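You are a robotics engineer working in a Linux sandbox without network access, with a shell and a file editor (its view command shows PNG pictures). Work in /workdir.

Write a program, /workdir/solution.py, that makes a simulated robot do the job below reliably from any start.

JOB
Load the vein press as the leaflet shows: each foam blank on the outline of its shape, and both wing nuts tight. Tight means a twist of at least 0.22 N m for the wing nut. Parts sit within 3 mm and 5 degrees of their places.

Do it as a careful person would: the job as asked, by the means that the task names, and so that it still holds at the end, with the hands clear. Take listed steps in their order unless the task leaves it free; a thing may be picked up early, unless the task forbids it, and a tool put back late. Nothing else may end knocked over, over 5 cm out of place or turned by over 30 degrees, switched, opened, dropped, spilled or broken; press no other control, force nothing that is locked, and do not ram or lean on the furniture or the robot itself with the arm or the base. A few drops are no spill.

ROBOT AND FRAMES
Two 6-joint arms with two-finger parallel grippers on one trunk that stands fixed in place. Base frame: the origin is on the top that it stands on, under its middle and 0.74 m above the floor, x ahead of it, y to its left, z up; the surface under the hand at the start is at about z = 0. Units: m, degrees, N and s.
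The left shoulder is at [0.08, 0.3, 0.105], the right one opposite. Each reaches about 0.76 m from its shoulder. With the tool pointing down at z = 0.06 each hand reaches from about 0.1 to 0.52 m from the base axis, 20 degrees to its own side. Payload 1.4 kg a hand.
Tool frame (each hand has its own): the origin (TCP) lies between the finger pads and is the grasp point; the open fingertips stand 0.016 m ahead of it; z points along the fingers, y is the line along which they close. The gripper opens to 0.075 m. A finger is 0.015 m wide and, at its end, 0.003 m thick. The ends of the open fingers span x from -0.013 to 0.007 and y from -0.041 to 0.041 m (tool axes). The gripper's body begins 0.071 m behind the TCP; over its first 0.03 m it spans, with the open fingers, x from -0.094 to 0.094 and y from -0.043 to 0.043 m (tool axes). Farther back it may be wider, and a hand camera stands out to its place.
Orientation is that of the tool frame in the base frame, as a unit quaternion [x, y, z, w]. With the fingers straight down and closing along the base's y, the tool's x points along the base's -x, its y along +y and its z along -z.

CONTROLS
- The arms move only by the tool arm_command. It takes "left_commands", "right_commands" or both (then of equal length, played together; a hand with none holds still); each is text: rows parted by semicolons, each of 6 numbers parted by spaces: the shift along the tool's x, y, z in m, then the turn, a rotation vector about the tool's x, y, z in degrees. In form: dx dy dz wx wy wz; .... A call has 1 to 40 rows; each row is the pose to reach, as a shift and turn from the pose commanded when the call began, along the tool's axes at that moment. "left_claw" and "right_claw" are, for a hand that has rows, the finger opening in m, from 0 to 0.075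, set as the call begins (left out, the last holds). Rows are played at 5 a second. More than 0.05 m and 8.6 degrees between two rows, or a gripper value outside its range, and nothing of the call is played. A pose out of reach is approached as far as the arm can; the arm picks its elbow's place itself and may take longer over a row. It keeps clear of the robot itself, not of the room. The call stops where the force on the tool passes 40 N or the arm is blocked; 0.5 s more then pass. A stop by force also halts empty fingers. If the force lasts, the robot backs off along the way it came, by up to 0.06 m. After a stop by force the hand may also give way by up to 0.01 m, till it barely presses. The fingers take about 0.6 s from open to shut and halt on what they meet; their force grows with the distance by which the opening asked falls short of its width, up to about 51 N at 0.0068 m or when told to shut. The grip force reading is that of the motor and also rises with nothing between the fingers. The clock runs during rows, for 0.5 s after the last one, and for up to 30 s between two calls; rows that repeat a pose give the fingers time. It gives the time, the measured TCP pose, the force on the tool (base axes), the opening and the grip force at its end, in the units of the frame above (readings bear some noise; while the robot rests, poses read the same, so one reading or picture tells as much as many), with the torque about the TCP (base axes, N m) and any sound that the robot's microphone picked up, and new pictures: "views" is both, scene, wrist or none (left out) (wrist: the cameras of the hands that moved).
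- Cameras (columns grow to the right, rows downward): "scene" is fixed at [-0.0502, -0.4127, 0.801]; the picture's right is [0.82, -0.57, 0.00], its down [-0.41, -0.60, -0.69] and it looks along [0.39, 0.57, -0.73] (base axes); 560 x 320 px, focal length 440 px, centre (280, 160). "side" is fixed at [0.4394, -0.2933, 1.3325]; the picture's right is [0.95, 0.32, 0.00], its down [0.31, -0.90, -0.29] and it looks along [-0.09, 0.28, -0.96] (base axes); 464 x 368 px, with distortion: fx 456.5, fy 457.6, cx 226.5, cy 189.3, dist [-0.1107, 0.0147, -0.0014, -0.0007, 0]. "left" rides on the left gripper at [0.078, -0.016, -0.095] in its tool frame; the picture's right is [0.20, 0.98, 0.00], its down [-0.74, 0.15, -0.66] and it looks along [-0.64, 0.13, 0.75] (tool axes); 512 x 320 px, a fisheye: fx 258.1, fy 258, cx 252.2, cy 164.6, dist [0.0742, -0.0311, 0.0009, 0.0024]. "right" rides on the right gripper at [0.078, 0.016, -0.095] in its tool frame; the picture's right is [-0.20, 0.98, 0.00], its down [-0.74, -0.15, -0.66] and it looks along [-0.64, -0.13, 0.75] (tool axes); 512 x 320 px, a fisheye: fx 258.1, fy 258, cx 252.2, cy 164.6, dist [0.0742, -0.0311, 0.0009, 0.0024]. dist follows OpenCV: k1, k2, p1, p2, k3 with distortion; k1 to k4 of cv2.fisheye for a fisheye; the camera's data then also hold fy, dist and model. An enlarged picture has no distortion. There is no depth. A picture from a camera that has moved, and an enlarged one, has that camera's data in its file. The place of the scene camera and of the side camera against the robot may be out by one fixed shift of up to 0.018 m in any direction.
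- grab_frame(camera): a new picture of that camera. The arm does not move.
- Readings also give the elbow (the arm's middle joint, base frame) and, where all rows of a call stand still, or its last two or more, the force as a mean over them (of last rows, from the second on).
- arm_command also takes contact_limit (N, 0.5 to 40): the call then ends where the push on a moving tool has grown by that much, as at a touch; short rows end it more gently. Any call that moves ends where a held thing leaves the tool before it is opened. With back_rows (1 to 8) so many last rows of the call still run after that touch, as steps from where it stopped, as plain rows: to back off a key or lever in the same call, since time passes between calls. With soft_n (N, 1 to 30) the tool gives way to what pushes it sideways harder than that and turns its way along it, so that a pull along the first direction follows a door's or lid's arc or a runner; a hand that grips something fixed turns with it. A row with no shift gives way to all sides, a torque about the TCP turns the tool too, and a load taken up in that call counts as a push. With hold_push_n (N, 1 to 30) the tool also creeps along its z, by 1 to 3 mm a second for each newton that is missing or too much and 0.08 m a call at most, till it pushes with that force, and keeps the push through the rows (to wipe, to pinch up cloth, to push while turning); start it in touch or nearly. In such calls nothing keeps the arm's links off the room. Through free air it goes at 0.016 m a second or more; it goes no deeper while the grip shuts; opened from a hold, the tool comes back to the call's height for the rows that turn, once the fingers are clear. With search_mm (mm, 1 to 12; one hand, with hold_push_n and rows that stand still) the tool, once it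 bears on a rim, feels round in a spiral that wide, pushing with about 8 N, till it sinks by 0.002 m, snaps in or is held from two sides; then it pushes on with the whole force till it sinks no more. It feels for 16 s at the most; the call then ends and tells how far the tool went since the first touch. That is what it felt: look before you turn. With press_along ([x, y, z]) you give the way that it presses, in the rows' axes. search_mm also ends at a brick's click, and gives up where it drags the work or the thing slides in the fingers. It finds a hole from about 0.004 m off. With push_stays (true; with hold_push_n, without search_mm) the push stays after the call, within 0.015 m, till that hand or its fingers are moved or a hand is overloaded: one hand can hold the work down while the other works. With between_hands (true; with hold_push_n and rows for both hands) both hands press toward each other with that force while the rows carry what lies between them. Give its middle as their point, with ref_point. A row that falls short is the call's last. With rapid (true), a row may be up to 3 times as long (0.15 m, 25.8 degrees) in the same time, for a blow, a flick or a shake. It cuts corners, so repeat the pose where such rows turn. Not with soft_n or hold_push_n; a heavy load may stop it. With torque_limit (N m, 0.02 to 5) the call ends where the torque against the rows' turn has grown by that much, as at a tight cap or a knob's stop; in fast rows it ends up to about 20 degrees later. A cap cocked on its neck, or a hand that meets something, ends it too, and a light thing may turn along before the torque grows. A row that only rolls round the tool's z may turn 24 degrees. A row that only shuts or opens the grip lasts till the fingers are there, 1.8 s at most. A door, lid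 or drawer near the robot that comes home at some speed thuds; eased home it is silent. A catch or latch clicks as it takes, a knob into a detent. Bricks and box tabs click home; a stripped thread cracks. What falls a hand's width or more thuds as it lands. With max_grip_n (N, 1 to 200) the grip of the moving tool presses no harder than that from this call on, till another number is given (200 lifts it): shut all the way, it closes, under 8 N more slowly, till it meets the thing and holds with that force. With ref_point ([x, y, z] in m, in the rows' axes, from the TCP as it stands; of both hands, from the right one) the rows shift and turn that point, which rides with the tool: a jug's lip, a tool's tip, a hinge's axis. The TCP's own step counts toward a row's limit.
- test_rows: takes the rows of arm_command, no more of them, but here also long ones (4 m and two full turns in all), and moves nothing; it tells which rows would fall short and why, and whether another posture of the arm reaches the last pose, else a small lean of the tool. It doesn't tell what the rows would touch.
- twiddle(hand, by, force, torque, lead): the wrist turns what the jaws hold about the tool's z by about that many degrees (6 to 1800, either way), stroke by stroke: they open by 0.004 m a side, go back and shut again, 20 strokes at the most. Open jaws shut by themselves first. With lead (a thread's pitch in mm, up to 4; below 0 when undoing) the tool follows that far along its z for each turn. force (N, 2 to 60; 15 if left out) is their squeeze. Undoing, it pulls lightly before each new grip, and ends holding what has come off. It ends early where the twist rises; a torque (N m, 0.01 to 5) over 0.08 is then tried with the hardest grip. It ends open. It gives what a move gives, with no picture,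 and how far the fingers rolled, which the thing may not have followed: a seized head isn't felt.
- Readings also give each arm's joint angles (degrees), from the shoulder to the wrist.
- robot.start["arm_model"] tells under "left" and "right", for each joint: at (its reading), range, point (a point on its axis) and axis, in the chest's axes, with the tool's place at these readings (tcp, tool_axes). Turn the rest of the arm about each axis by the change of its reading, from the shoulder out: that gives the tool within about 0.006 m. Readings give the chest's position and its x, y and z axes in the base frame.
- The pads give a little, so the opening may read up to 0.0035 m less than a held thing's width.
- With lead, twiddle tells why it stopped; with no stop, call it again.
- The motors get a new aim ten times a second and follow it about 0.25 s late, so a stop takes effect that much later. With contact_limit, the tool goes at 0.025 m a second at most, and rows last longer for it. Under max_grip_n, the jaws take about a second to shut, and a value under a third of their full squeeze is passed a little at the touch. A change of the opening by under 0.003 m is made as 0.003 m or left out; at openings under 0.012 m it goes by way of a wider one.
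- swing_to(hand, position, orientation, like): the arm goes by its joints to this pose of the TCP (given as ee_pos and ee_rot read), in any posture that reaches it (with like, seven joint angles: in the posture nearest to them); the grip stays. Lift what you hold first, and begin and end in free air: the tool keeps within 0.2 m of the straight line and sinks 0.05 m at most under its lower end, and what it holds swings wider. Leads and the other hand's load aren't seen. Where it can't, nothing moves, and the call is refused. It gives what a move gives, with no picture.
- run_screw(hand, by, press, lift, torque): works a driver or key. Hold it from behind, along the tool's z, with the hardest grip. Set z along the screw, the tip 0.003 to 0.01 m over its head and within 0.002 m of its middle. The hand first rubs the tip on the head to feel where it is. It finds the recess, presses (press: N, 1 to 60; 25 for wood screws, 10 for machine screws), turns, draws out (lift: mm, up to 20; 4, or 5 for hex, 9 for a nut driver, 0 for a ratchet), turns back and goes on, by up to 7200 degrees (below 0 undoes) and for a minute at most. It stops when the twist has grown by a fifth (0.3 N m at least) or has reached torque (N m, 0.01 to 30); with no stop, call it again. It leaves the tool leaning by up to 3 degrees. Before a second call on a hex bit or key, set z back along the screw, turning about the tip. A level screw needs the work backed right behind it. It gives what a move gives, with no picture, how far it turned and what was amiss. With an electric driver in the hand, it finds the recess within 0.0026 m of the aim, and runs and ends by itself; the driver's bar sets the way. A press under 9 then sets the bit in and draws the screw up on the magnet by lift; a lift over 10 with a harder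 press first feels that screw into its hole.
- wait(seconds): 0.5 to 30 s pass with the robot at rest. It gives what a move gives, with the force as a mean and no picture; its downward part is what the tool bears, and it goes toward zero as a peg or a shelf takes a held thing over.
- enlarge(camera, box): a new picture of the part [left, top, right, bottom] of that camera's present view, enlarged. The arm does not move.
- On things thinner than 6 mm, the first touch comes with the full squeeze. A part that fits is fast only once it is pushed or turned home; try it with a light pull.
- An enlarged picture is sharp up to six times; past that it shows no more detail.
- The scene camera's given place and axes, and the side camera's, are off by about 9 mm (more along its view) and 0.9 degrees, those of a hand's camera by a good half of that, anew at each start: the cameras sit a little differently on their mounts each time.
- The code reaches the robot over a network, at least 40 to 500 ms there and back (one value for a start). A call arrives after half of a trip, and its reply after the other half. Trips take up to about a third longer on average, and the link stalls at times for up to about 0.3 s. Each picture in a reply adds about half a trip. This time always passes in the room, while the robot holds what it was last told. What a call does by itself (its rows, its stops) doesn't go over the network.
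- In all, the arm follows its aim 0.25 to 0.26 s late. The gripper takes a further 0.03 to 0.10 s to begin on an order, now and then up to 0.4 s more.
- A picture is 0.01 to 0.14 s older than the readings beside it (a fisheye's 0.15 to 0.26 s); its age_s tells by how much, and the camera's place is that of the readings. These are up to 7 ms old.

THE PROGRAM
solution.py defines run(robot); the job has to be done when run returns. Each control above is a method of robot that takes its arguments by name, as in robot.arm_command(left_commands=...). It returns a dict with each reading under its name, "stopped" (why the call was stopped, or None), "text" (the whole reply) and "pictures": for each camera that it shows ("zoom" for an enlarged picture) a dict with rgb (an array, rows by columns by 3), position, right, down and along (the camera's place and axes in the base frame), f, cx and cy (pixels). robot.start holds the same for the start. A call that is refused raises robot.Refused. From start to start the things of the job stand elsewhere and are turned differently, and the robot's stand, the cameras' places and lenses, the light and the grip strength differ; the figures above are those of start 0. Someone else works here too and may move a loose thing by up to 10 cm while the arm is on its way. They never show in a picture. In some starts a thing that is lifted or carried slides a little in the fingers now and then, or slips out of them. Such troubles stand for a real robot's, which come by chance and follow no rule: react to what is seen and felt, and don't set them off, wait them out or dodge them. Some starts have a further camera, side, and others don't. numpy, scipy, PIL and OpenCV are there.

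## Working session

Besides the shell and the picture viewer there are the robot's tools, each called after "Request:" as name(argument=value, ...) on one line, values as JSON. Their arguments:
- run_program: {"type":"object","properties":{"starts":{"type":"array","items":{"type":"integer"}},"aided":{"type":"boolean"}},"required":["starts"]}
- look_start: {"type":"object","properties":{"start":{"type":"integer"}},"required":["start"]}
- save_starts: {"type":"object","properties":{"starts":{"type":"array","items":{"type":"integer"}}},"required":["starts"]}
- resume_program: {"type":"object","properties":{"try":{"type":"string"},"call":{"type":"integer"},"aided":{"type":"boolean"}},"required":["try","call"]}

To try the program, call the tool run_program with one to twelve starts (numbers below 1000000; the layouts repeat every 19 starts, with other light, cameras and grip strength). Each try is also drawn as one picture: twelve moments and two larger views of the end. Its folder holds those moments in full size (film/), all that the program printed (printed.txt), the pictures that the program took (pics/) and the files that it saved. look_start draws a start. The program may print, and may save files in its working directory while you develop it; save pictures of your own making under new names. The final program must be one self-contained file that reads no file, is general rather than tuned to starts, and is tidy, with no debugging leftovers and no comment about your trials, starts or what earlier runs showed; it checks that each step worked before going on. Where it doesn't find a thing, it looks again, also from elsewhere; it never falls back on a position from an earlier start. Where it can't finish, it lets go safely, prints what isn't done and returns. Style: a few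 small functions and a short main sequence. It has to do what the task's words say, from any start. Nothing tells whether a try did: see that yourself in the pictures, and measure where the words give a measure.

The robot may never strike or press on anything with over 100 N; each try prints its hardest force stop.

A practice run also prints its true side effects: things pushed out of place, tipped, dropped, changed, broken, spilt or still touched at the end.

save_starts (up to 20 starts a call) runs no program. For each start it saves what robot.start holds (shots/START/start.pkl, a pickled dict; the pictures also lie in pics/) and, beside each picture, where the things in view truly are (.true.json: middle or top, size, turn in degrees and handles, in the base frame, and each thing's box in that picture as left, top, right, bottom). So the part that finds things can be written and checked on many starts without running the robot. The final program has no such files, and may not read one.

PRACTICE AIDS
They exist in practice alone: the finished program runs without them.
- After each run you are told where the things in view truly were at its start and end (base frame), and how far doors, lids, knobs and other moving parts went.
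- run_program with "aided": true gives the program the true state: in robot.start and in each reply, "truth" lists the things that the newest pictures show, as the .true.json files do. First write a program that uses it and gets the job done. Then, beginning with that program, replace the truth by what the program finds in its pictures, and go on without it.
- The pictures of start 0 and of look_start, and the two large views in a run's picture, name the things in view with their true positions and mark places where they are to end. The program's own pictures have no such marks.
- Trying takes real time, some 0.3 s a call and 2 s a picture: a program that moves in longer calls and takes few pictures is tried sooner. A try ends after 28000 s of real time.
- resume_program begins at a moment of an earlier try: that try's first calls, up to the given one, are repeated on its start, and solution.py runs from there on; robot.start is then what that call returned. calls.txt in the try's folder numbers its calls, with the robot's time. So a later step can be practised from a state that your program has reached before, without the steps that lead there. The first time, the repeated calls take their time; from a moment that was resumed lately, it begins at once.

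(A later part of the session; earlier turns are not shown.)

```bash
cd /workdir; cat src/c_see.py src/d_belief.py
```

```text
# ---------------------------------------------------------------- pictures

class Picture:
    """A hand camera's picture, fisheye or enlarged; points are given in the camera's own axes."""

    def __init__(self, data, tan=None):
        self.rgb = np.asarray(data["rgb"], np.float32)
        self.size = np.array(self.rgb.shape[1::-1])
        self.f = np.array([data["f"], data.get("fy", data["f"])])
        self.centre = np.array([data["cx"], data["cy"]]) - 0.5
        self.bend = np.r_[data["dist"][3::-1], 1.0] if data.get("model") == "fisheye" else None
        self.tan = self.board_colour(tan)

    def board_colour(self, known):
        """The board's colour, by which all others are judged."""
        logs = np.log(self.rgb.reshape(-1, 3)[::7] + 4)
        red, yellow = logs[:, 0] - logs[:, 1], logs[:, 1] - logs[:, 2]
        tan = (red > 0.03) & (red < 0.35) & (yellow > 0.2) & (yellow < 0.6) & (logs[:, 1] > 4.2)
        if tan.mean() > 0.08:
            return np.median(logs[tan], 0)
        return np.log([190, 160, 112]) if known is None else known

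    def project(self, points):
        if self.bend is None:
            return points[:, :2] / np.maximum(points[:, 2:], 1e-4) * self.f + self.centre
        angle = np.arctan2(norm(points[:, :2], axis=1), points[:, 2])
        radius = angle * np.polyval(self.bend, np.minimum(angle ** 2, 2))
        return unit(points[:, :2]) * radius[:, None] * self.f + self.centre

    def rays(self, pixels):
        flat = (pixels - self.centre) / self.f
        if self.bend is None:
            return np.c_[flat, np.ones(len(flat))]
        radius = angle = norm(flat, axis=1)
        for _ in range(4):
            angle = radius / np.polyval(self.bend, angle ** 2)
        return np.c_[unit(flat) * np.sin(angle)[:, None], np.cos(angle)]

    def shows(self, points, border=3):
        pixels = self.project(points)
        return (points[:, 2] > 0.02) & (pixels > border).all(1) & (pixels < self.size - 1 - border).all(1)

    def at(self, pixels):
        return cv2.remap(self.rgb, pixels.astype(np.float32), None, cv2.INTER_LINEAR, borderMode=cv2.BORDER_REPLICATE)

    def likeness(self, rgb, colour):
        """From 0 to 1: how well the samples lie within the colour's ranges."""
        red, green, blue = np.moveaxis(np.log(rgb + 4) - self.tan, -1, 0)
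        inside = [np.minimum(value - low, high - value) / soft for value, (low, high), soft in
                  zip((red - green, green - blue, (red + green + blue) / 3), colour, (0.05, 0.07, 0.25))]
        return np.clip(0.5 + np.min(inside, 0), 0, 1)


def visible_edges(picture, shape, T, others):
    """The shape's edge points that the camera sees, and which of them lie on its outline."""
    eye = inv(T)[:3, 3]
    edges = shape.edges
    front = np.einsum("nkj,nj->nk", edges[:, 2:], eye - edges[:, 0]) > 0
    bend = np.einsum("nj,nj->n", edges[:, 2], edges[:, 3])
    outline = front[:, 0] != front[:, 1]
    keep = outline | front.all(1) & ((bend < 0.8) | (bend == 1))
    keep[keep] = picture.shows(carry(T, edges[keep, 0]))
    keep[keep] = ~shape.hides(eye, edges[keep, 0], -0.1 * MM)
    for other, place, grow in others:
        into = inv(place) @ T
        points = edges[keep, 0] + unit(eye - edges[keep, 0]) * 2 * MM
        keep[keep] = ~other.hides(carry(into, eye), carry(into, points), grow)
    return edges[keep], outline[keep]


def visible_pieces(picture, pieces, T, others):
    """The same for a body of several pieces (shape, colour, place), with the colour's ranges for each point."""
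    found = []
    for piece in pieces:
        shape, colour, at = piece
        rest = [(other[0], T @ other[2], 0.3 * MM) for other in pieces if other is not piece]
        edges, outline = visible_edges(picture, shape, T @ at, [*others, *rest])
        edges = edges @ at[:3, :3].T
        edges[:, 0] += at[:3, 3]
        found.append((edges, outline, np.broadcast_to(colour, (len(edges), 3, 2))))
    edges, outline, colours = map(np.concatenate, zip(*found))
    return edges, outline, colours.transpose(1, 2, 0)[..., None]


def edge_slopes(picture, edges, T):
    """For edge points: pixels, outward normals, lengths in pixels, and how a twist of the thing moves them outward."""
    points = carry(T, edges[:, 0])
    pixels = picture.project(points)
    flow = np.stack([picture.project(points + step) - pixels for step in T[:3, :3].T * 1e-5], 2) / 1e-5
    along = np.einsum("nij,nj->ni", flow, edges[:, 1])
    normals = unit(along[:, ::-1] * [1, -1])
    slopes = np.einsum("ni,nij->nj", normals, flow)
    side = np.where(np.einsum("nj,nkj->n", slopes, edges[:, 2:]) < 0, -1, 1)[:, None]
    return pixels, normals * side, norm(along, axis=1), np.c_[np.cross(edges[:, 0], slopes), slopes] * side


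def seek_edges(picture, pixels, normals, outline, colour, reach):
    """How far along its normal each edge shows in the picture, and how well it suits the colour."""
    step = np.maximum(0.75, reach / 8)
    offsets = np.outer(step, np.arange(-11, 12))
    grid = pixels[:, None] + normals[:, None] * offsets[..., None]
    across = normals[:, None, ::-1] * [1, -1]
    rgb = (picture.at(grid) + picture.at(grid + across) + picture.at(grid - across)) / 3
    contrast = norm(rgb[:, 2:] - rgb[:, :-2], axis=2)
    like = picture.likeness(rgb, colour)
    inner, outer = np.maximum(like[:, :-6], like[:, 1:-5]), like[:, 6:]
    suits = np.where(outline[:, None], inner * (1 - 0.8 * outer), np.maximum(inner, outer))
    before, here, after, offsets = contrast[:, 1:-3], contrast[:, 2:-2], contrast[:, 3:-1], offsets[:, 3:-3]
    merit = ((here >= before) & (here > after) & (here > 9)) * np.sqrt(here) * (0.15 + suits)
    merit = merit * np.exp(-(offsets / reach[:, None]) ** 2)
    best = np.arange(len(pixels)), merit.argmax(1)
    peak = 0.5 * (before - after)[best] / np.minimum((before - 2 * here + after)[best], -1e-6)
    return offsets[best] + peak * step, np.where(merit[best] > 0, 0.15 + suits[best], 0)


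def least_share(found, lengths, normals):
    """The share of the edges that was found, across that way in the picture where it is least."""
    few = 0.04 * lengths.sum() * np.eye(2)
    hits, total = (normals.T * weights @ normals + few for weights in (lengths * found, lengths))
    return np.linalg.eigvals(inv(total) @ hits).real.min()


def fit_shape(picture, pieces, T, spread, others=()):
    """Moves a body from the pose T, with that covariance, onto the picture's edges.

    Gives the pose, the picture's information about a further twist (matrix and vector),
    and the share of the outline that was found; None if too little is in view.
    """
    start, stiffness = T, inv(spread)
    for step in range(12):
        if step % 3 == 0:
            edges, outline, colour = visible_pieces(picture, pieces, T, others)
        if outline.sum() < 8:
            return None
        pixels, normals, lengths, slopes = edge_slopes(picture, edges, T)
        scale = np.median(norm(slopes[:, 3:], axis=1))
        noise = math.hypot(0.35, (0.12 if len(pieces) < 3 else 0.25) * MM * scale)
        reach = 2.5 * np.sqrt(np.einsum("ni,ij,nj->n", slopes, spread, slopes))
        reach = np.maximum(np.minimum(reach, min(0.02, 0.6 * pieces[0][0].radius) * scale) * 0.65 ** step, 5 * noise)
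        gaps, suits = seek_edges(picture, pixels, normals, outline, colour, reach)
        share = lengths / lengths.sum() * min(lengths.sum() / 8, 25) * np.where(outline, 1, 0.5)
        away, twist = twist_of(inv(start) @ T), np.zeros(6)
        for width in (reach, reach / 2, np.maximum(reach / 4, 1.5 * noise)):
            weights = share * np.minimum(2 * suits, 1) / (1 + ((gaps - slopes @ twist) / width) ** 2) ** 2 / noise ** 2
            matrix, vector = slopes.T * weights @ slopes, slopes.T @ (weights * gaps)
            twist = np.linalg.solve(matrix + stiffness, vector - stiffness @ away)
        T = T @ pose(twist)
        if reach.max() == 5 * noise and np.abs(slopes @ twist).max() < 0.5 * noise:
            break
    found = (np.abs(gaps - slopes @ twist) < 2.5 * noise) * np.minimum(2.5 * suits, 1)
    telling = outline | (edges[:, 2] == edges[:, 3]).all(1)
    quality = min(np.average(found[outline], weights=lengths[outline]), 0.25 + least_share(found, lengths * telling, normals))
    return T, matrix, vector - matrix @ twist, quality


# ---------------------------------------------------------------- what is known, and how well

class Belief:
    """A Kalman filter over the poses of the things and the errors of the arms and their cameras."""

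    SIZE = 160

    def __init__(self):
        self.spread = np.zeros((self.SIZE, self.SIZE))
        self.members, self.used = [], 0

    def enrol(self, member, count):
        self.members.append(member)
        self.used += count
        return slice(self.used - count, self.used)

    def forget(self, slot, spread):
        self.spread[slot, :] = self.spread[:, slot] = 0
        self.spread[slot, slot] = spread

    def between(self, frame, thing):
        """The thing's pose in the frame, and how the unknowns twist it."""
        T = thing.T
        return inv(frame.T) @ T, adjoint(inv(T)) @ (thing.jacobian() - frame.jacobian())

    def absorb(self, camera, thing, seen, matrix, vector):
        moved = np.zeros(self.SIZE)
        for _ in range(3):
            T, J = self.between(camera, thing)
            gain = self.spread @ J.T @ inv(np.eye(6) + matrix @ J @ self.spread @ J.T)
            step = gain @ (vector - matrix @ (twist_of(inv(seen) @ T) - J @ moved)) - moved
            for member in self.members:
                member.correct(step[member.slot])
            moved += step
        self.spread -= gain @ matrix @ J @ self.spread
        self.spread = (self.spread + self.spread.T) / 2


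class Thing:
    """Something with a pose of its own, in the room or in the frame of a parent that carries it."""

    def __init__(self, belief, name, shape=None, colour=None):
        self.belief, self.name, self.shape, self.colour = belief, name, shape, colour
        self.slot = belief.enrol(self, 6)
        self.parent, self.local, self.last, self.outline, self.keyed, self.tried = None, None, None, None, 0.0, []

    @property
    def T(self):
        return self.local if self.parent is None else self.parent.T @ self.local

    def put(self, T, degrees, mm, parent=None):
        """Takes the thing to be at T, give or take so much about and along the room's axes."""
        self.parent, self.local = parent, T if parent is None else inv(parent.T) @ T
        self.belief.forget(self.slot, self.doubt(degrees, mm))

    def doubt(self, degrees, mm):
        axes = np.kron(np.eye(2), self.T[:3, :3])
        return axes.T * np.r_[np.broadcast_to(degrees, 3) * DEG, np.broadcast_to(mm, 3) * MM] ** 2 @ axes

    def loosen(self, degrees, mm):
        self.belief.spread[self.slot, self.slot] += self.doubt(degrees, mm)

    def jacobian(self):
        J = np.zeros((6, Belief.SIZE)) if self.parent is None else self.parent.jacobian()
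        J[:, self.slot] = adjoint(self.T)
        return J

    def correct(self, step):
        if self.local is not None and step.any():
            self.local = self.local @ pose(step)
```

```bash
cd /workdir; cat src/e_chain.py src/f_arm.py
```

```text
# ---------------------------------------------------------------- the arms

class Chain:
    """The joints of one arm: a turn, three parallel bends, a side bend and a roll."""

    def __init__(self, start, hand):
        model, joints = start["arm_model"][hand], [0, 1, 3, 4, 5, 6]
        lift = np.array([0, 0, start["chest position"][2]])
        at, self.range = np.radians(model["at"])[joints], np.radians(model["range"])[joints]
        points, axes = np.array(model["point"])[joints] + lift, np.array(model["axis"])[joints]
        wrist = points[4] + axes[4] * (axes[4] @ (points[5] - points[4]))
        self.side = 1 if hand == "left" else -1
        self.foot = np.r_[points[0, :2], points[1, 2]]
        self.links = norm(np.diff([self.foot, *points[1:4], wrist], axis=0), axis=1)
        self.crook = math.acos((points[3, 2] - points[2, 2]) / self.links[2]) - at[1] - at[2]
        self.hand = shift(*np.array(model["tool_axes"]) @ (model["tcp"] + lift - wrist))

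    def frames(self, q):
        """The frames of the six joints, and the tool's."""
        steps = (shift(*self.foot) @ turn("z", -self.side * q[0]),
                 shift(x=self.links[0]) @ turn("y", q[1]),
                 shift(z=self.links[1]) @ turn("y", q[2] + self.crook),
                 shift(z=self.links[2]) @ turn("y", q[3] - self.crook),
                 shift(z=self.links[3]) @ turn("x", self.side * (math.pi / 2 - q[4])),
                 turn("z", -self.side * q[5]), self.hand)
        return list(itertools.accumulate(steps, np.matmul))

    def tool(self, q):
        return self.frames(q)[-1]

    def twists(self, q):
        """How each joint moves the tool: turn and shift at the base's origin."""
        frames = np.array(self.frames(q)[:6])
        axes = frames[range(6), :3, [2, 1, 1, 1, 0, 2]] * np.array([-self.side, 1, 1, 1, -self.side, -self.side])[:, None]
        return np.c_[axes, np.cross(frames[:, :3, 3], axes)].T

    def solve(self, T):
        """The joint angles for a tool pose, or None if it is too far."""
        x, y, z = T[:3, 3] - T[:3, :3] @ self.hand[:3, 3] - self.foot
        heading = math.atan2(y, x)
        R = turn("z", -heading) @ T
        pitch = (math.atan2(R[0, 2], R[2, 2]) + 1) % (2 * math.pi) - 1
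        offset, upper, fore, wrist = self.links
        out, up = math.hypot(x, y) - offset - wrist * math.sin(pitch), z - wrist * math.cos(pitch)
        cosine = (out ** 2 + up ** 2 - upper ** 2 - fore ** 2) / (2 * upper * fore)
        if abs(cosine) > 1:
            return None
        elbow = math.acos(cosine)
        shoulder = math.atan2(out, up) - math.atan2(fore * math.sin(elbow), upper + fore * cosine)
        R = turn("y", -pitch) @ R
        return np.array([-self.side * heading, shoulder, elbow - self.crook, pitch - shoulder - elbow + self.crook,
                         math.pi / 2 - self.side * math.atan2(-R[1, 2], R[2, 2]),
                         -self.side * math.atan2(-R[0, 1], R[0, 0])])

    def cramped(self, q):
        """Whether the fingers or the camera come too near the upper arm."""
        if q[2] < 115 * DEG:
            return False
        frames = self.frames(q)
        return UPPER_ARM.distance(carry(inv(frames[1]) @ frames[-1], HAND_ENDS)).min() < 0

    def leeway(self, q):
        return min((q - self.range[:, 0]).min(), (self.range[:, 1] - q).min())


class Trouble(Exception):
    """A step did not go as it should."""


class Stiff(Trouble):
    """A turn was stopped by its twist."""


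class Slipped(Trouble):
    """What was held has left the fingers."""


class Arm:
    """One arm. Its joints read some degrees off; the belief holds a steady and a passing part of that."""

    PASSING = np.array([0.25, 0.2, 0.2, 0.3, 0.25, 0.25]) * DEG
    SHAKE = np.outer(np.r_[np.linspace(1.4, 0.42, 10) * (-1) ** np.arange(10), 0], [0.5, 1, -1, 1, 1, 1]) * DEG

    def __init__(self, robot, belief, hand):
        self.robot, self.belief, self.hand = robot, belief, hand
        self.chain, self.slot = Chain(robot.start, hand), belief.enrol(self, 12)
        belief.forget(self.slot, np.diag(np.r_[[2.5 * DEG] * 6, self.PASSING] ** 2))
        self.errors, self.sag, self.q, self.adrift, self.force = np.zeros(12), np.zeros(6), None, True, 200
        self.camera = Thing(belief, "camera")
        self.fingers = [Thing(belief, "finger", shape, BLACK) for shape in FINGERS]
        self.read(robot.start)
        shot = robot.start["pictures"][hand]
        self.aim, self.wide = self.q, Picture(shot)
        mount = shift(*shot["position"])
        mount[:3, :3] = Rotation.from_matrix(np.array([shot["right"], shot["down"], shot["along"]]).T).as_matrix()
        self.camera.put(mount, 0, 0, self)
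        belief.forget(self.camera.slot, np.diag(np.r_[[0.3 * DEG] * 3, 3 * MM, 3 * MM, 7 * MM] ** 2))

    @property
    def offsets(self):
        return self.errors[:6] + self.errors[6:]

    @property
    def T(self):
        return self.chain.tool(self.q + self.offsets)

    def jacobian(self):
        J = np.zeros((6, Belief.SIZE))
        J[:, self.slot] = np.tile(self.chain.twists(self.q + self.offsets), 2)
        return J

    def correct(self, step):
        self.errors += step

    def read(self, reply):
        self.reply = reply
        T = pose(np.r_[Rotation.from_quat(reply[self.hand + "_ee_rot"]).as_rotvec(), reply[self.hand + "_ee_pos"]])
        before, self.q = self.q, self.chain.solve(T)
        if self.q is None:
            self.q = np.radians(reply[self.hand + "_joint angles"])[[0, 1, 3, 4, 5, 6]]
        if before is not None:
            passing, kept = slice(self.slot.start + 6, self.slot.stop), math.exp(-norm(self.q - before) / (80 * DEG))
            self.errors[6:] *= kept
            self.belief.spread[passing] *= kept
            self.belief.spread[:, passing] *= kept
            self.belief.spread[passing, passing] += np.diag(self.PASSING ** 2 * (1 - kept ** 2))
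        self.opening = reply[self.hand + "_grip_width"]
        for side, thing in zip((1, -1), self.fingers):
            thing.put(self.T @ shift(y=side * self.opening / 2), 0.02, 0.05, self)
        return reply

    def hand_shapes(self):
        return [(f.shape, f.T) for f in self.fingers] + [(PALM, self.T)]

    def joints_for(self, T, leeway=3 * DEG):
        """The true joint angles for a tool pose, if the arm can be told to take them."""
        q = self.chain.solve(T)
        if q is None or self.chain.leeway(q - self.offsets) < leeway or self.chain.cramped(q - self.offsets):
            return None
        return q

    def tell(self, control, **arguments):
        try:
            return self.read(control(**arguments))
        except self.robot.Refused as why:
            raise Trouble(why) from None

    def play(self, aims, claw=None, **options):
        """Commands these joint angles in turn. Raises Trouble if the arm is stopped on the way."""
        if claw is not None:
            options[self.hand + "_claw"] = float(claw)
        for first in range(0, len(aims), 40):
            origin, batch = inv(self.chain.tool(self.aim)), aims[first:first + 40]
            twists = [twist_of(origin @ self.chain.tool(q)) for q in batch]
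            rows = ";".join(" ".join(f"{value:.6f}" for value in np.r_[t[3:], t[:3] / DEG]) for t in twists)
            reply = self.tell(self.robot.arm_command, **{self.hand + "_commands": rows}, **options)
            self.aim = batch[-1]
            if reply["stopped"] or any("out of reach" in key for key in reply):
                self.aim, self.adrift = self.q + self.sag, True
                why = reply["stopped"] or "out of reach"
                raise (Stiff if "torque grew" in why else Slipped if "left the tool" in why else Trouble)(why)
        return reply

    def aim_for(self, q):
        return np.clip(q - self.offsets + self.sag, *(self.chain.range + [1.6 * DEG, -1.6 * DEG]).T)

    def between(self, first, last, stride=35 * MM):
        """Even steps from one set of joint angles to another, short enough for rows."""
        tools = [self.chain.tool(q) for q in np.linspace(first, last, 9)]
        steps = np.array([twist_of(inv(a) @ b) for a, b in zip(tools, tools[1:])])
        count = 8 * max(norm(steps[:, 3:], axis=1).max() / stride, norm(steps[:, :3], axis=1).max() / (7.5 * DEG))
        return list(np.linspace(first, last, int(count) + 2)[1:])

    def route(self, corners, stride=35 * MM, pause=0):
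        """The aims that lead through these true joint angles."""
        aims = [self.aim]
        for q in corners:
            aims += self.between(aims[-1], self.aim_for(q), stride)
            aims += aims[-1:] * pause
        return aims[1:]

    def line(self, T, stride=10 * MM):
        """The aims that lead the tool straight to the pose T."""
        start = self.chain.tool(self.aim + self.offsets - self.sag)
        twist = twist_of(inv(start) @ T)
        count = int(max(norm(twist[3:]) / stride, norm(twist[:3]) / (7 * DEG))) + 1
        corners = [self.chain.solve(start @ pose(twist * (i + 1) / count)) for i in range(count)]
        if any(q is None for q in corners):
            raise Trouble("out of reach")
        return self.route(corners)

    def slide(self, T, stride=10 * MM, shake=1.0, **options):
        """Goes straight to T and works off the joints' friction there by a fading shake."""
        aims = self.line(T, stride)
        return self.play(aims + (list(aims[-1] + shake * self.SHAKE) if shake else []), **options)

    def settle(self, T, within=0.7 * MM, **options):
        """Comes to rest at T in free air, learning how far the joints hang back."""
        trace = []
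        for gain in (0.7, 0.7, 0.5, 0.4, 0.3, 0.3):
            self.slide(T, **options)
            self.sag += np.clip(gain * (self.aim - self.q - self.sag), -0.6 * DEG, 0.6 * DEG)
            trace.append(norm(self.T[:3, 3] - T[:3, 3]) / MM)
            if norm(self.T[:3, 3] - T[:3, 3]) < within:
                break
        say("      settle", within / MM, np.array(trace))

    def swing(self, q):
        """Goes by the robot's own planning, which also makes the command known again."""
        aim = self.aim_for(q)
        T = self.chain.tool(aim)
        self.tell(self.robot.swing_to, hand=self.hand, position=T[:3, 3].tolist(),
                  orientation=Rotation.from_matrix(T[:3, :3]).as_quat().tolist())
        self.aim, self.adrift = aim, False

    def grip(self, opening, force=200):
        aim, rest, self.force = self.aim, self.q, force
        try:
            self.play([aim] * 7, claw=opening, max_grip_n=force)
        except Slipped:  # foam that gives way is taken for that, too
            self.aim = rest
            self.play([aim] * 5)

    def shoot(self, point=None, radius=None):
        """A picture from the hand's camera, enlarged round a point in the room if one is given."""
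        if point is None:
            self.wide = picture = Picture(self.robot.grab_frame(camera=self.hand)["pictures"][self.hand], self.wide.tan)
            return picture
        local = carry(inv(self.camera.T), [point])
        half = np.clip(radius / norm(local) * self.wide.f[0], 45, 150)
        middle = np.clip(self.wide.project(local)[0], 20, self.wide.size - 20)
        extent = np.minimum(half, np.minimum(middle, self.wide.size - middle))
        box_ = np.r_[middle - extent, middle + extent].round().astype(int).tolist()
        picture = Picture(self.robot.enlarge(camera=self.hand, box=box_)["pictures"]["zoom"])
        picture.tan = self.wide.tan
        return picture
```

```bash
cd /workdir; cat src/g_scene.py src/h_move.py
```

```text
# ---------------------------------------------------------------- finding and following the parts

def stencil(shape, T, cell):
    """The shape's footprint in the pose T as a kernel: positive within, negative round it."""
    reach = int(shape.radius / cell) + 6
    x, y = np.mgrid[-reach:reach + 1, -reach:reach + 1] * cell
    level = min(carry(T, shape.corners)[:, 2].max() / 2, 8.5 * MM)
    gap = shape.distance(carry(inv(T), np.c_[x.ravel(), y.ravel(), np.full(x.size, level)])).reshape(x.shape) / cell
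    within, around = gap < 0, (gap > 1) & (gap < 4)
    return np.float32(within / within.sum() - around / around.sum()) / 2


def mismatch(T, spread, seen, matrix, vector):
    """Chi squared of a picture's evidence against what was believed."""
    pull = vector + matrix @ twist_of(inv(T) @ seen)
    return pull @ (np.linalg.pinv(matrix, 1e-10) - inv(inv(spread) + matrix)) @ pull


class Scene:
    """The board and the parts on it, as the hands' cameras show them."""

    def __init__(self, robot):
        self.belief = belief = Belief()
        self.arms = [Arm(robot, belief, hand) for hand in ("left", "right")]
        self.dice = np.random.default_rng(0)
        self.board = Thing(belief, "board", BOARD, TAN)
        self.base = Thing(belief, "press base", BASE, SLATE)
        self.teal, self.blue = Thing(belief, "teal mould", MOULD, TEAL), Thing(belief, "blue mould", MOULD, BLUE)
        self.cream = Thing(belief, "cream mould", PALE_MOULD, CREAM)
        self.leaf, self.petal = Thing(belief, "leaf blank", LEAF, GREEN), Thing(belief, "petal blank", PETAL, RED)
        self.bar = Thing(belief, "clamp bar", BAR, SILVER)
        self.washers = [Thing(belief, "washer", WASHER, BLACK) for _ in POSTS]
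        self.nuts = [Thing(belief, "wing nut", NUT, GOLD) for _ in POSTS]
        self.parts = [self.base, self.teal, self.blue, self.cream, self.bar, self.leaf, self.petal,
                      *self.washers, *self.nuts]

    def known(self):
        return [part for part in self.parts if part.local is not None]

    def on_board(self, points, beyond=0.0):
        return (np.abs(carry(inv(self.board.T), points)[..., :2]) < BOARD.corners.max(0)[:2] + beyond).all(-1)

    def ahead(self):
        """A frame on the board's far edge whose x points away from the robot, to where the leaflet stands."""
        across = self.board.T @ turn("z", -math.copysign(90 * DEG, self.board.T[0, 1]) + math.pi)
        return across @ shift(x=BOARD.corners[:, 1].max())

    def pieces(self, thing):
        """What moves with the thing and shows where it is: for the base, all that has been put on its posts."""
        piece = lambda part, at: (part.outline or part.shape, STEEL if part is self.bar else part.colour, at)
        if thing is not self.base:
            return [piece(thing, UPRIGHT)]
        return [(PLATE, SLATE, UPRIGHT), (STUDS, STEEL, UPRIGHT)] + [
            piece(part, part.local) for part in self.known() if part.parent is thing and part.shape in (*SLABS, WASHER)]

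    def hiders(self, arm, thing):
        camera = inv(arm.camera.T)
        hand = [] if thing in arm.fingers else arm.hand_shapes()
        return [(shape, camera @ T, 1.2 * MM) for shape, T in hand] + [
            (part.shape, camera @ part.T, 0.3 * MM) for part in self.known()
            if part is not thing and thing not in arm.fingers and not self.twins(part, thing)
            and (part.parent is not thing or part.shape is NUT)]

    def twins(self, one, other):
        """Whether the two are loose parts that look alike."""
        return one.colour is other.colour and one.parent is not self.base

    def level(self, points, but=None):
        """The height of what lies under the points: the table, the board, a blank's stand or the press."""
        layers = [(BOARD, self.board.T, BOARD_TOP), (STANDS, self.ahead(), STAND_TOP)]
        if self.base.local is not None and but is not self.base:
            layers += [(PLATE, self.base.T, self.base.T[2, 3] + 12 * MM)] + [
                (part.shape, part.T, part.T[2, 3] + 14 * MM) for part in self.known()
                if part.parent is self.base and part.shape in SLABS and part is not but]
        heights = np.zeros(len(points))
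        for shape, T, top in layers:
            within = shape.distance(carry(inv(T), points) * [1, 1, 0] + [0, 0, shape.middle[2]]) < 0
            heights[within] = np.maximum(heights[within], top)
        return heights

    def lay(self, thing, T):
        """Takes a loose part to rest near the pose T: flat on what is under it, unless it lies across an edge."""
        rest = UPRIGHT if thing.shape is not NUT or T[2, 2] > 0.7 else LYING
        middle = carry(T, thing.shape.middle)
        around = carry(T, thing.shape.corners) - middle
        core, whole = self.level(middle + 0.15 * around, thing), self.level(middle + around, thing)
        if core.min() < whole.max():
            return thing.put(shift(z=max(0, -(middle + around)[:, 2].min())) @ T, (6, 6, 30), (100, 100, 4))
        if rest is LYING and T[2, 1] < 0:
            T = T @ turn("z", math.pi)
        roll = turn("z", math.atan2(T[2, 0], T[2, 1])) if rest is LYING else np.eye(4)
        flat = T @ inv(rest @ roll)
        flat = shift(*flat[:2, 3], core.min()) @ turn("z", heading(flat))
        thing.put(flat @ rest @ roll, (0.15, 0.15, 30), (100, 100, 0.3))
        if rest is LYING:
            self.belief.spread[thing.slot, thing.slot] += np.diag(np.r_[2 * DEG, 0, 12 * DEG, 0, 0.5 * MM, 0] ** 2)

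    def track(self, arm, picture, thing, guess=None, enough=0.6):
        """Corrects the belief by the thing's edges in the picture. Gives how well they fit, None if out of sight."""
        T, J = self.belief.between(arm.camera, thing)
        spread = J @ self.belief.spread @ J.T + 1e-12 * np.eye(6)
        widest = np.diag([3 * DEG] * 3 + [8 * MM] * 3) ** 2
        wider = inv(inv(3 * spread + np.diag([0.4 * DEG] * 3 + [0.8 * MM] * 3) ** 2) + inv(widest))
        fit = fit_shape(picture, self.pieces(thing), T if guess is None else guess, wider, self.hiders(arm, thing))
        if fit is None:
            return None
        if self.holes(arm, picture, thing, fit[0]) < 0:
            return 0.0
        if fit[3] > enough:
            self.take_in(arm, thing, *fit[:3])
            if thing.shape in KEYED and thing.parent is None and len(self.pieces(thing)) < 3:
                self.orient(arm, picture, thing)
        return fit[3]

    def take_in(self, arm, thing, seen, matrix, vector):
        """Weighs a fit against the belief. If they disagree, the thing has been pushed or the fit counts for less."""
        def surprise(weight=1.0):
            T, J = self.belief.between(arm.camera, thing)
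            return mismatch(T, J @ self.belief.spread @ J.T + 1e-12 * np.eye(6), seen, weight * matrix, weight * vector)

        if surprise() > 40:
            moved = twist_of(inv(thing.T) @ arm.camera.T @ seen).reshape(2, 3) @ thing.T[:3, :3].T
            thing.loosen(*moved / [[DEG], [MM]] * ([(0, 0, 1), (1, 1, 0)] if thing.parent is None else 1))
        weight = next((weight for weight in (1, 0.3, 0.1, 0.03) if surprise(weight) < 40), 0.01)
        self.belief.absorb(arm.camera, thing, seen, weight * matrix, weight * vector)

    def mark(self, arm, picture, thing, T, x, y):
        """How much a spot on a slab's top differs from what lies round it; None if it is out of sight."""
        points = carry(T, prism(np.r_[ring(1.5, 4, x, y), ring(7.5, 12, x, y)], 12.5 if thing is self.base else 14.5) * MM)
        if not picture.shows(points).all() or any(shape.hides(inv(place)[:3, 3], carry(inv(place), points), grow).any()
                                                  for shape, place, grow in self.hiders(arm, thing)):
            return None
        rgb = picture.at(picture.project(points)[None])[0]
        return norm(np.log(rgb[:4].mean(0) + 4) - np.log(np.median(rgb[4:], 0) + 4))

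    def holes(self, arm, picture, thing, T):
        """For a loose slab at T from the camera: how many of its post holes show, or -1 if one is missing."""
        if thing.shape not in SLABS or thing.parent is self.base:
            return 1
        marks = [mark for mark in (self.mark(arm, picture, thing, T, x, 0) for x in POSTS) if mark is not None]
        return len(marks) if min(marks, default=1) > 0.15 else -1

    def orient(self, arm, picture, thing):
        """Turns a mould or the base end for end if its key shows at the other end."""
        marks = [self.mark(arm, picture, thing, inv(arm.camera.T) @ thing.T, *sign * np.array(KEY)) for sign in (1, -1)]
        here, there = [0.3 if mark is None else min(mark, 0.6) for mark in marks]
        thing.keyed += here - there
        if thing.keyed < 0:
            signs = np.array([-1, -1, 1] * 2)
            self.belief.spread[thing.slot] *= signs[:, None]
            self.belief.spread[:, thing.slot] *= signs
            thing.local, thing.keyed = thing.local @ turn("z", math.pi), -thing.keyed

    def colour_map(self, shots, thing, points):
        """For points in the room: up to 1 where the pictures show the thing's colour, -1 where not, 0 where unseen."""
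        total, count = np.zeros((2, len(points)), np.float32)
        for arm, reply, picture in shots:
            arm.read(reply)
            local = carry(inv(arm.camera.T), points)
            seen = picture.shows(local) & (norm(local, axis=1) < 2.2 * arm.camera.T[2, 3])
            for shape, T in arm.hand_shapes():
                seen[seen] = ~shape.hides(carry(inv(T), arm.camera.T[:3, 3]), carry(inv(T), points[seen]), 2 * MM)
            rgb = picture.at(picture.project(local).reshape(200, -1, 2)).reshape(-1, 3)
            total += seen * (2 * picture.likeness(rgb, thing.colour) - 1)
            count += seen
        return total / np.maximum(count, 1)

    def candidates(self, shots, thing, raised=0.0, most=3):
        """Poses at which the thing's footprint suits the colours on the table, the best first."""
        cell = max(1.5 * MM, thing.shape.radius / 25)
        x, y = np.meshgrid(np.arange(0.05, 0.62, cell), np.arange(200 * int(1.3 / cell / 200 + 1)) * cell - 0.55,
                           indexing="ij")
        points = np.c_[x.ravel(), y.ravel(), np.zeros(x.size)]
        if thing is not self.board:
            points[:, 2] = BOARD_TOP if thing.shape.radius > 0.08 else self.level(points, thing)
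        colours = self.colour_map(shots, thing, points + [0, 0, min(thing.shape.corners[:, 2].max(), 12 * MM) + raised])
        if thing is not self.board:
            colours *= self.on_board(points, 0.17) & (carry(inv(self.ahead()), points)[:, 0] < 0.015)
        colours, scores, poses = colours.reshape(x.shape), [], []
        for rest in (LYING, UPRIGHT) if thing.shape is NUT else (UPRIGHT,):
            for angle in np.arange(0, 360, 360 if thing.shape is WASHER else 20 if thing.shape is NUT else 8) * DEG:
                poses.append(turn("z", angle) @ rest)
                scores.append(cv2.filter2D(colours, -1, stencil(thing.shape, poses[-1], cell),
                                           borderType=cv2.BORDER_CONSTANT).ravel())
        best, free, found = np.argmax(scores, 0), np.max(scores, 0), []
        for twin in self.known():
            if twin is not thing and twin.colour is thing.colour:
                free[norm(points[:, :2] - carry(twin.T, twin.shape.middle)[:2], axis=1) < 0.015] = 0
        while free.max() > 0.35 and len(found) < most:
            at = free.argmax()
            found.append(shift(*points[at]) @ poses[best[at]])
            free[norm((points - points[at])[:, :2], axis=1) < thing.shape.radius] = 0
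        return found

    def spot(self, shot, thing):
        """Searches a picture for a loose part. Tells whether it is there."""
        arm, _, picture = shot
        fits, camera = [], inv(arm.camera.T)
        for T in self.candidates([shot], thing):
            yaws = range(0, 360, 45) if thing.shape is NUT else (0, 180) if thing.shape in BLANKS else (0,)
            for yaw in yaws:
                middle = shift(*carry(T, thing.shape.middle))
                guess = camera @ middle @ turn("z", yaw * DEG) @ inv(middle) @ T
                fits.append(self.fit(arm, picture, thing, guess, (3, 3, 6), 6, whole=True))
        quality, seen = max(fits, key=lambda fit: fit[0], default=(0, None))
        if quality < 0.6:
            return False
        if thing.local is not None and thing.shape in (BASE, *SLABS):
            T, J = self.belief.between(arm.camera, thing)
            seen = seen @ turn("z", math.pi * (seen[:3, 0] @ T[:3, 0] < 0))
            off = twist_of(inv(T) @ seen)
            if off @ inv(J @ self.belief.spread @ J.T + np.diag([2 * DEG] * 3 + [3 * MM] * 3) ** 2) @ off < 16:
                return (self.track(arm, picture, thing, seen) or 0) > 0.6
        self.lay(thing, arm.camera.T @ seen)
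        thing.keyed = 0
        if (self.track(arm, picture, thing, seen) or 0) <= 0.6:
            thing.local = None
        return thing.local is not None

    def spot_press(self, shot):
        """Searches a picture for the press by the colour of its top, taking it to have turned the shorter way."""
        arm, _, picture = shot
        top = max([self.base] + [part for part in self.known() if part.parent is self.base and part.shape in SLABS
                                 and part is not self.bar], key=lambda part: part.T[2, 3])
        guesses = [self.base.T] + [T @ turn("z", math.pi * (T[:3, 0] @ self.base.T[:3, 0] < 0))
                                   for T in self.candidates([shot], top, top.T[2, 3] - BOARD_TOP)]
        fits = [self.fit(arm, picture, self.base, inv(arm.camera.T) @ T, (1, 1, 4), 5) for T in guesses]
        quality, seen = max(fits, key=lambda fit: fit[0])
        if quality > 0.6:
            self.lay(self.base, arm.camera.T @ seen)
        return quality > 0.6 and (self.track(arm, picture, self.base, seen) or 0) > 0.6

    def fit(self, arm, picture, thing, guess, degrees, mm, whole=False):
        """How well the thing fits the picture near a guess, and where; the belief stays as it is."""
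        spread = np.diag(np.r_[np.broadcast_to(degrees, 3) * DEG, [mm * MM] * 3] ** 2)
        fit = fit_shape(picture, self.pieces(thing), guess, spread, self.hiders(arm, thing))
        if fit is None or self.holes(arm, picture, thing, fit[0]) < whole:
            return 0.0, guess
        return fit[3] * (self.share_seen(arm, picture, thing, fit[0]) if whole else 1), fit[0]

    def share_seen(self, arm, picture, thing, T):
        """How much of the thing's outline the picture shows, with the thing at T from the camera."""
        eye, edges = inv(T)[:3, 3], thing.shape.edges
        front = np.einsum("nkj,nj->nk", edges[:, 2:], eye - edges[:, 0]) > 0
        whole = edges[front[:, 0] != front[:, 1]]
        whole = whole[~thing.shape.hides(eye, whole[:, 0], -0.1 * MM)]
        shown, outline = visible_edges(picture, thing.shape, T, self.hiders(arm, thing))
        return norm(shown[outline, 1], axis=1).sum() / norm(whole[:, 1], axis=1).sum()

    def take_stock(self, shots):
        """Finds the board and the parts in pictures from afar, and with them the arms' errors."""
        for parts in ([self.base], [self.board, *self.parts[1:]]):
            boards = self.candidates(shots, self.board, most=1)
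            if not boards:
                raise Trouble("the board is not in sight")
            self.board.put(boards[0], (0.1, 0.1, 4), (20, 20, 0.3))
            for part, shot in itertools.product(parts, shots):
                self.review(shot, [part])

    def review(self, shot, parts):
        arm, reply, picture = shot
        arm.read(reply)
        for part in parts:
            if part is self.board or part.local is not None and self.unsure(arm, part) < 10 * MM:
                self.track(arm, picture, part)
            else:
                self.spot(shot, part)
        for one, other in itertools.permutations(self.known(), 2):
            if self.twins(other, one) and one.local is not None and other.local is not None and other.parent is None:
                if norm(carry(one.T, one.shape.middle) - carry(other.T, other.shape.middle)) < 10 * MM:
                    other.local = None

    def unsure(self, arm, thing):
        J = self.belief.between(arm.camera, thing)[1][3:]
        return math.sqrt(np.trace(J @ self.belief.spread @ J.T))


# ---------------------------------------------------------------- getting about

def gap(one, T, other, place):
    """How far two shapes are apart, at the least."""
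    T = inv(place) @ T
    apart = other.distance(carry(T, [one.middle]))[0] - one.radius
    if apart > 30 * MM:
        return apart
    return min(other.distance(carry(T, one.cloud)).min(), one.distance(carry(inv(T), other.cloud)).min())


def clear(shapes, T, obstacles, margin):
    return all(gap(shape, T @ at, *obstacle) > margin for shape, at in shapes for obstacle in obstacles)


def hand(opening):
    return [(FINGERS[0], shift(y=opening / 2)), (FINGERS[1], shift(y=-opening / 2)), (PALM, UPRIGHT), (WRIST, UPRIGHT)]


def ground(scene):
    """What the fingertips may touch: the table, the board and what has been put on the posts."""
    return [(TABLE, UPRIGHT), (BOARD, scene.board.T), (BASE, scene.base.T)] + [
        (part.shape, part.T) for part in scene.known() if part.parent is scene.base]


def trunk(scene):
    return [(MAST, UPRIGHT)] + [(SHOULDER, shift(*arm.chain.foot[:2])) for arm in scene.arms]


def clutter(scene, but=None):
    """What has to be given a berth."""
    return trunk(scene) + [(BACKDROP, scene.ahead()), (STANDS, scene.ahead())] + [
        (part.shape, part.T) for part in scene.known() if part.parent is None and part not in (but, scene.base)]


def obstacles(scene):
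    if scene.base.local is None:
        return trunk(scene) + [(UNSEEN, UPRIGHT)]
    return ground(scene) + clutter(scene)


def load(scene, arm):
    return [(part.shape, part.local) for part in scene.known() if part.parent is arm]


def parked(arm):
    side = arm.chain.side
    return arm.chain.solve(shift(0.26, side * 0.38, 0.2) @ turn("z", side * 25 * DEG) @ DOWN @ turn("y", -25 * DEG))


def search(free, here, goal, scatter):
    """Joint angles that lead from here to the goal by free legs: two random trees are grown until they meet."""
    trees = [[here]], [[goal]]
    for count in range(1200):
        grown, other = trees[count % 2], trees[1 - count % 2]
        aim = scatter(grown[0][0], count)
        path = min(grown, key=lambda path: norm(path[-1] - aim))
        if free(path[-1], aim):
            grown.append(path + [aim])
            link = min(other, key=lambda path: norm(path[-1] - aim))
            if free(aim, link[-1]):
                return (grown[-1] + link[::-1])[::-1 if count % 2 else 1][1:]
    raise Trouble("no free way")


def drive(scene, arm, goal, opening=None):
    """Takes the arm to these joint angles, over the top of whatever is in the way."""
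    if arm.adrift:
        arm.swing(arm.q + arm.offsets)
    here, others = arm.q + arm.offsets, obstacles(scene)
    shapes = hand(max(arm.opening, opening or 0)) + load(scene, arm)
    low, high = (arm.chain.range + arm.offsets[:, None] + [3 * DEG, -3 * DEG]).T
    room = [min(gap(shape, arm.chain.tool(q) @ at, *other) for shape, at in shapes for other in others) for q in (here, goal)]
    if room[1] < 2 * MM:
        raise Trouble("no room for the hand")

    def margin(q):
        return min(25 * MM, *(np.minimum(room, 12 * MM) - 2 * MM + 0.04 * norm([q - here, q - goal], axis=1)))

    def free(first, last):
        return all(clear(shapes, arm.chain.tool(q), others, margin(q)) for q in arm.between(first, last, 15 * MM)[::-1])

    def scatter(q, count):
        lift = np.array([0, -0.7, -0.5, 0.3, 0, 0]) * (4, 8, 13, 18)[count // 2 % 4] * min(1 + count / 100, 3)
        return np.clip(q + (lift + scene.dice.normal(0, min(count / 8, norm(lift) / 2), 6)) * DEG, low, high)

    aims = arm.route([goal] if free(here, goal) else search(free, here, goal, scatter), 45 * MM)
    arm.play(aims + aims[-1:] * 2, claw=opening)


def travel(scene, arm, T, opening=None):
    """Takes the tool to the pose T, with the other arm out of the way."""
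    goal = arm.joints_for(T, 2 * DEG)
    if goal is None:
        raise Trouble("out of reach")
    for other in scene.arms:
        if other is not arm:
            park(scene, other)
    drive(scene, arm, goal, opening)


def park(scene, arm):
    if norm(arm.q + arm.offsets - parked(arm)) > 15 * DEG:
        drive(scene, arm, parked(arm))


def retreat(scene, arm):
    """Lifts the hand till it is clear of everything, or as far as it goes."""
    shapes, others, T = hand(arm.opening) + load(scene, arm), obstacles(scene), arm.T
    for _ in range(12):
        if clear(shapes, T, others, 12 * MM) or arm.joints_for(shift(z=10 * MM) @ T, 1.6 * DEG) is None:
            break
        T = shift(z=10 * MM) @ T
    if T[2, 3] > arm.T[2, 3]:
        arm.slide(T, shake=0)


def vantage(scene, arm, point, distance):
    """A tool pose from which the camera looks steeply down on the point, or None."""
    mount, others, options = inv(arm.camera.local), obstacles(scene), []
    for yaw, pitch, roll in scene.dice.uniform((-180, -35, -35), (180, 35, 35), (1000, 3)) * DEG:
        sight = shift(*point) @ turn("z", yaw) @ DOWN @ turn("x", pitch) @ turn("y", roll)
        T = sight @ shift(z=-distance * scene.dice.uniform(0.9, 1.1)) @ turn("x", -19 * DEG) @ mount
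        if arm.joints_for(T, 7 * DEG) is not None and T[1, 3] * arm.chain.side > -0.12:
            options.append((math.hypot(pitch, roll) + scene.dice.uniform(0, 15 * DEG), T))
    options.sort(key=lambda option: option[0])
    return next((T for _, T in options if clear(hand(0.075) + load(scene, arm), T, others, 30 * MM)), None)


def glance(scene, arm, point, distance, opening=None):
    """Takes a wide picture of the point from a good place. Gives it as a shot, or None if there is no such place."""
    T = vantage(scene, arm, point, distance)
    if T is None:
        return None
    travel(scene, arm, T, opening)
    return arm, arm.reply, arm.shoot()


def measure_fingers(scene, arm):
    """Finds how the camera sits on the hand, from the fingers at two openings."""
    for opening in (0.075, 0.045):
        arm.grip(opening)
        picture = arm.shoot(carry(arm.T, [0, 0, 0]), 0.055)
        for thing in arm.fingers:
            scene.track(arm, picture, thing)


def survey(scene):
    """Looks the table over with both hands."""
    shots = []
    for arm in scene.arms:
        arm.swing(parked(arm))
    for arm, ys in zip(scene.arms[::-1], ((-0.25, -0.13, -0.01, 0.11), (0.0, 0.11, 0.22, 0.33, 0.44))):
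        for count, y in enumerate(ys):
            shots.append(glance(scene, arm, (0.29 + 0.08 * (count % 2), y, 0), 0.35, 0.0))
            if count == 1:
                measure_fingers(scene, arm)
    replies = [arm.reply for arm in scene.arms]
    scene.take_stock([shot for shot in shots if shot])
    for arm, reply in zip(scene.arms, replies):
        arm.read(reply)


def views(scene, near, distance=0.32):
    """Shots from one place after another: first of the point, if there is one, then of the whole table."""
    places = carry(scene.ahead(), [(x, y, 0) for x in (-0.07, -0.3) for y in (0, 0.15, -0.15, 0.3, -0.3)])
    for point in ([] if near is None else 2 * [near * [1, 1, 0]]) + 2 * list(places):
        for arm in scene.arms if point[1] > -0.03 else scene.arms[::-1]:
            with suppress(Trouble):
                shot = glance(scene, arm, point, distance, None if load(scene, arm) else 0.0)
                if shot:
                    yield shot
                    break


def find(scene, part):
    """Looks for a part whose place is not known, beginning where it was last seen."""
    for shot in views(scene, part.last) if part.local is None else ():
        scene.review(shot, [other for other in scene.parts if other.local is None])
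        if part.local is not None:
            break
    if part.local is None:
        raise Trouble("the %s is not to be found" % part.name)


def find_press(scene, arm):
    """Looks for the press, with all that is on it, after it was not found in its place."""
    for shot in views(scene, scene.base.T[:3, 3]):
        if scene.spot_press(shot):
            return
    raise Trouble("the press is not to be found")


def look(scene, arm, thing, wide=True, also=()):
    """Measures the thing anew from where the hand is, and others in the same pictures. Tells whether it was there."""
    fits, long = [], thing.shape.radius > 0.08
    if wide:
        fits.append(scene.track(arm, arm.shoot(), thing))
        for other in [scene.board] + scene.known():
            if other.parent is None and other is not thing:
                scene.track(arm, arm.wide, other)
    for x in POSTS if long else (0,):
        point = carry(thing.T, [x * MM, 0, (70 * MM if thing is scene.base else thing.shape.middle[2])])
        if arm.wide.shows(carry(inv(arm.camera.T), [point]), -110)[0]:
            picture = arm.shoot(point, 0.045 if long else thing.shape.radius + 8 * MM)
            fits.append(scene.track(arm, picture, thing))
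            for other in also:
                scene.track(arm, picture, other)
    fits = [fit for fit in fits if fit is not None]
    return bool(fits) and np.median(fits) > 0.45 and max(fits) > 0.6
```

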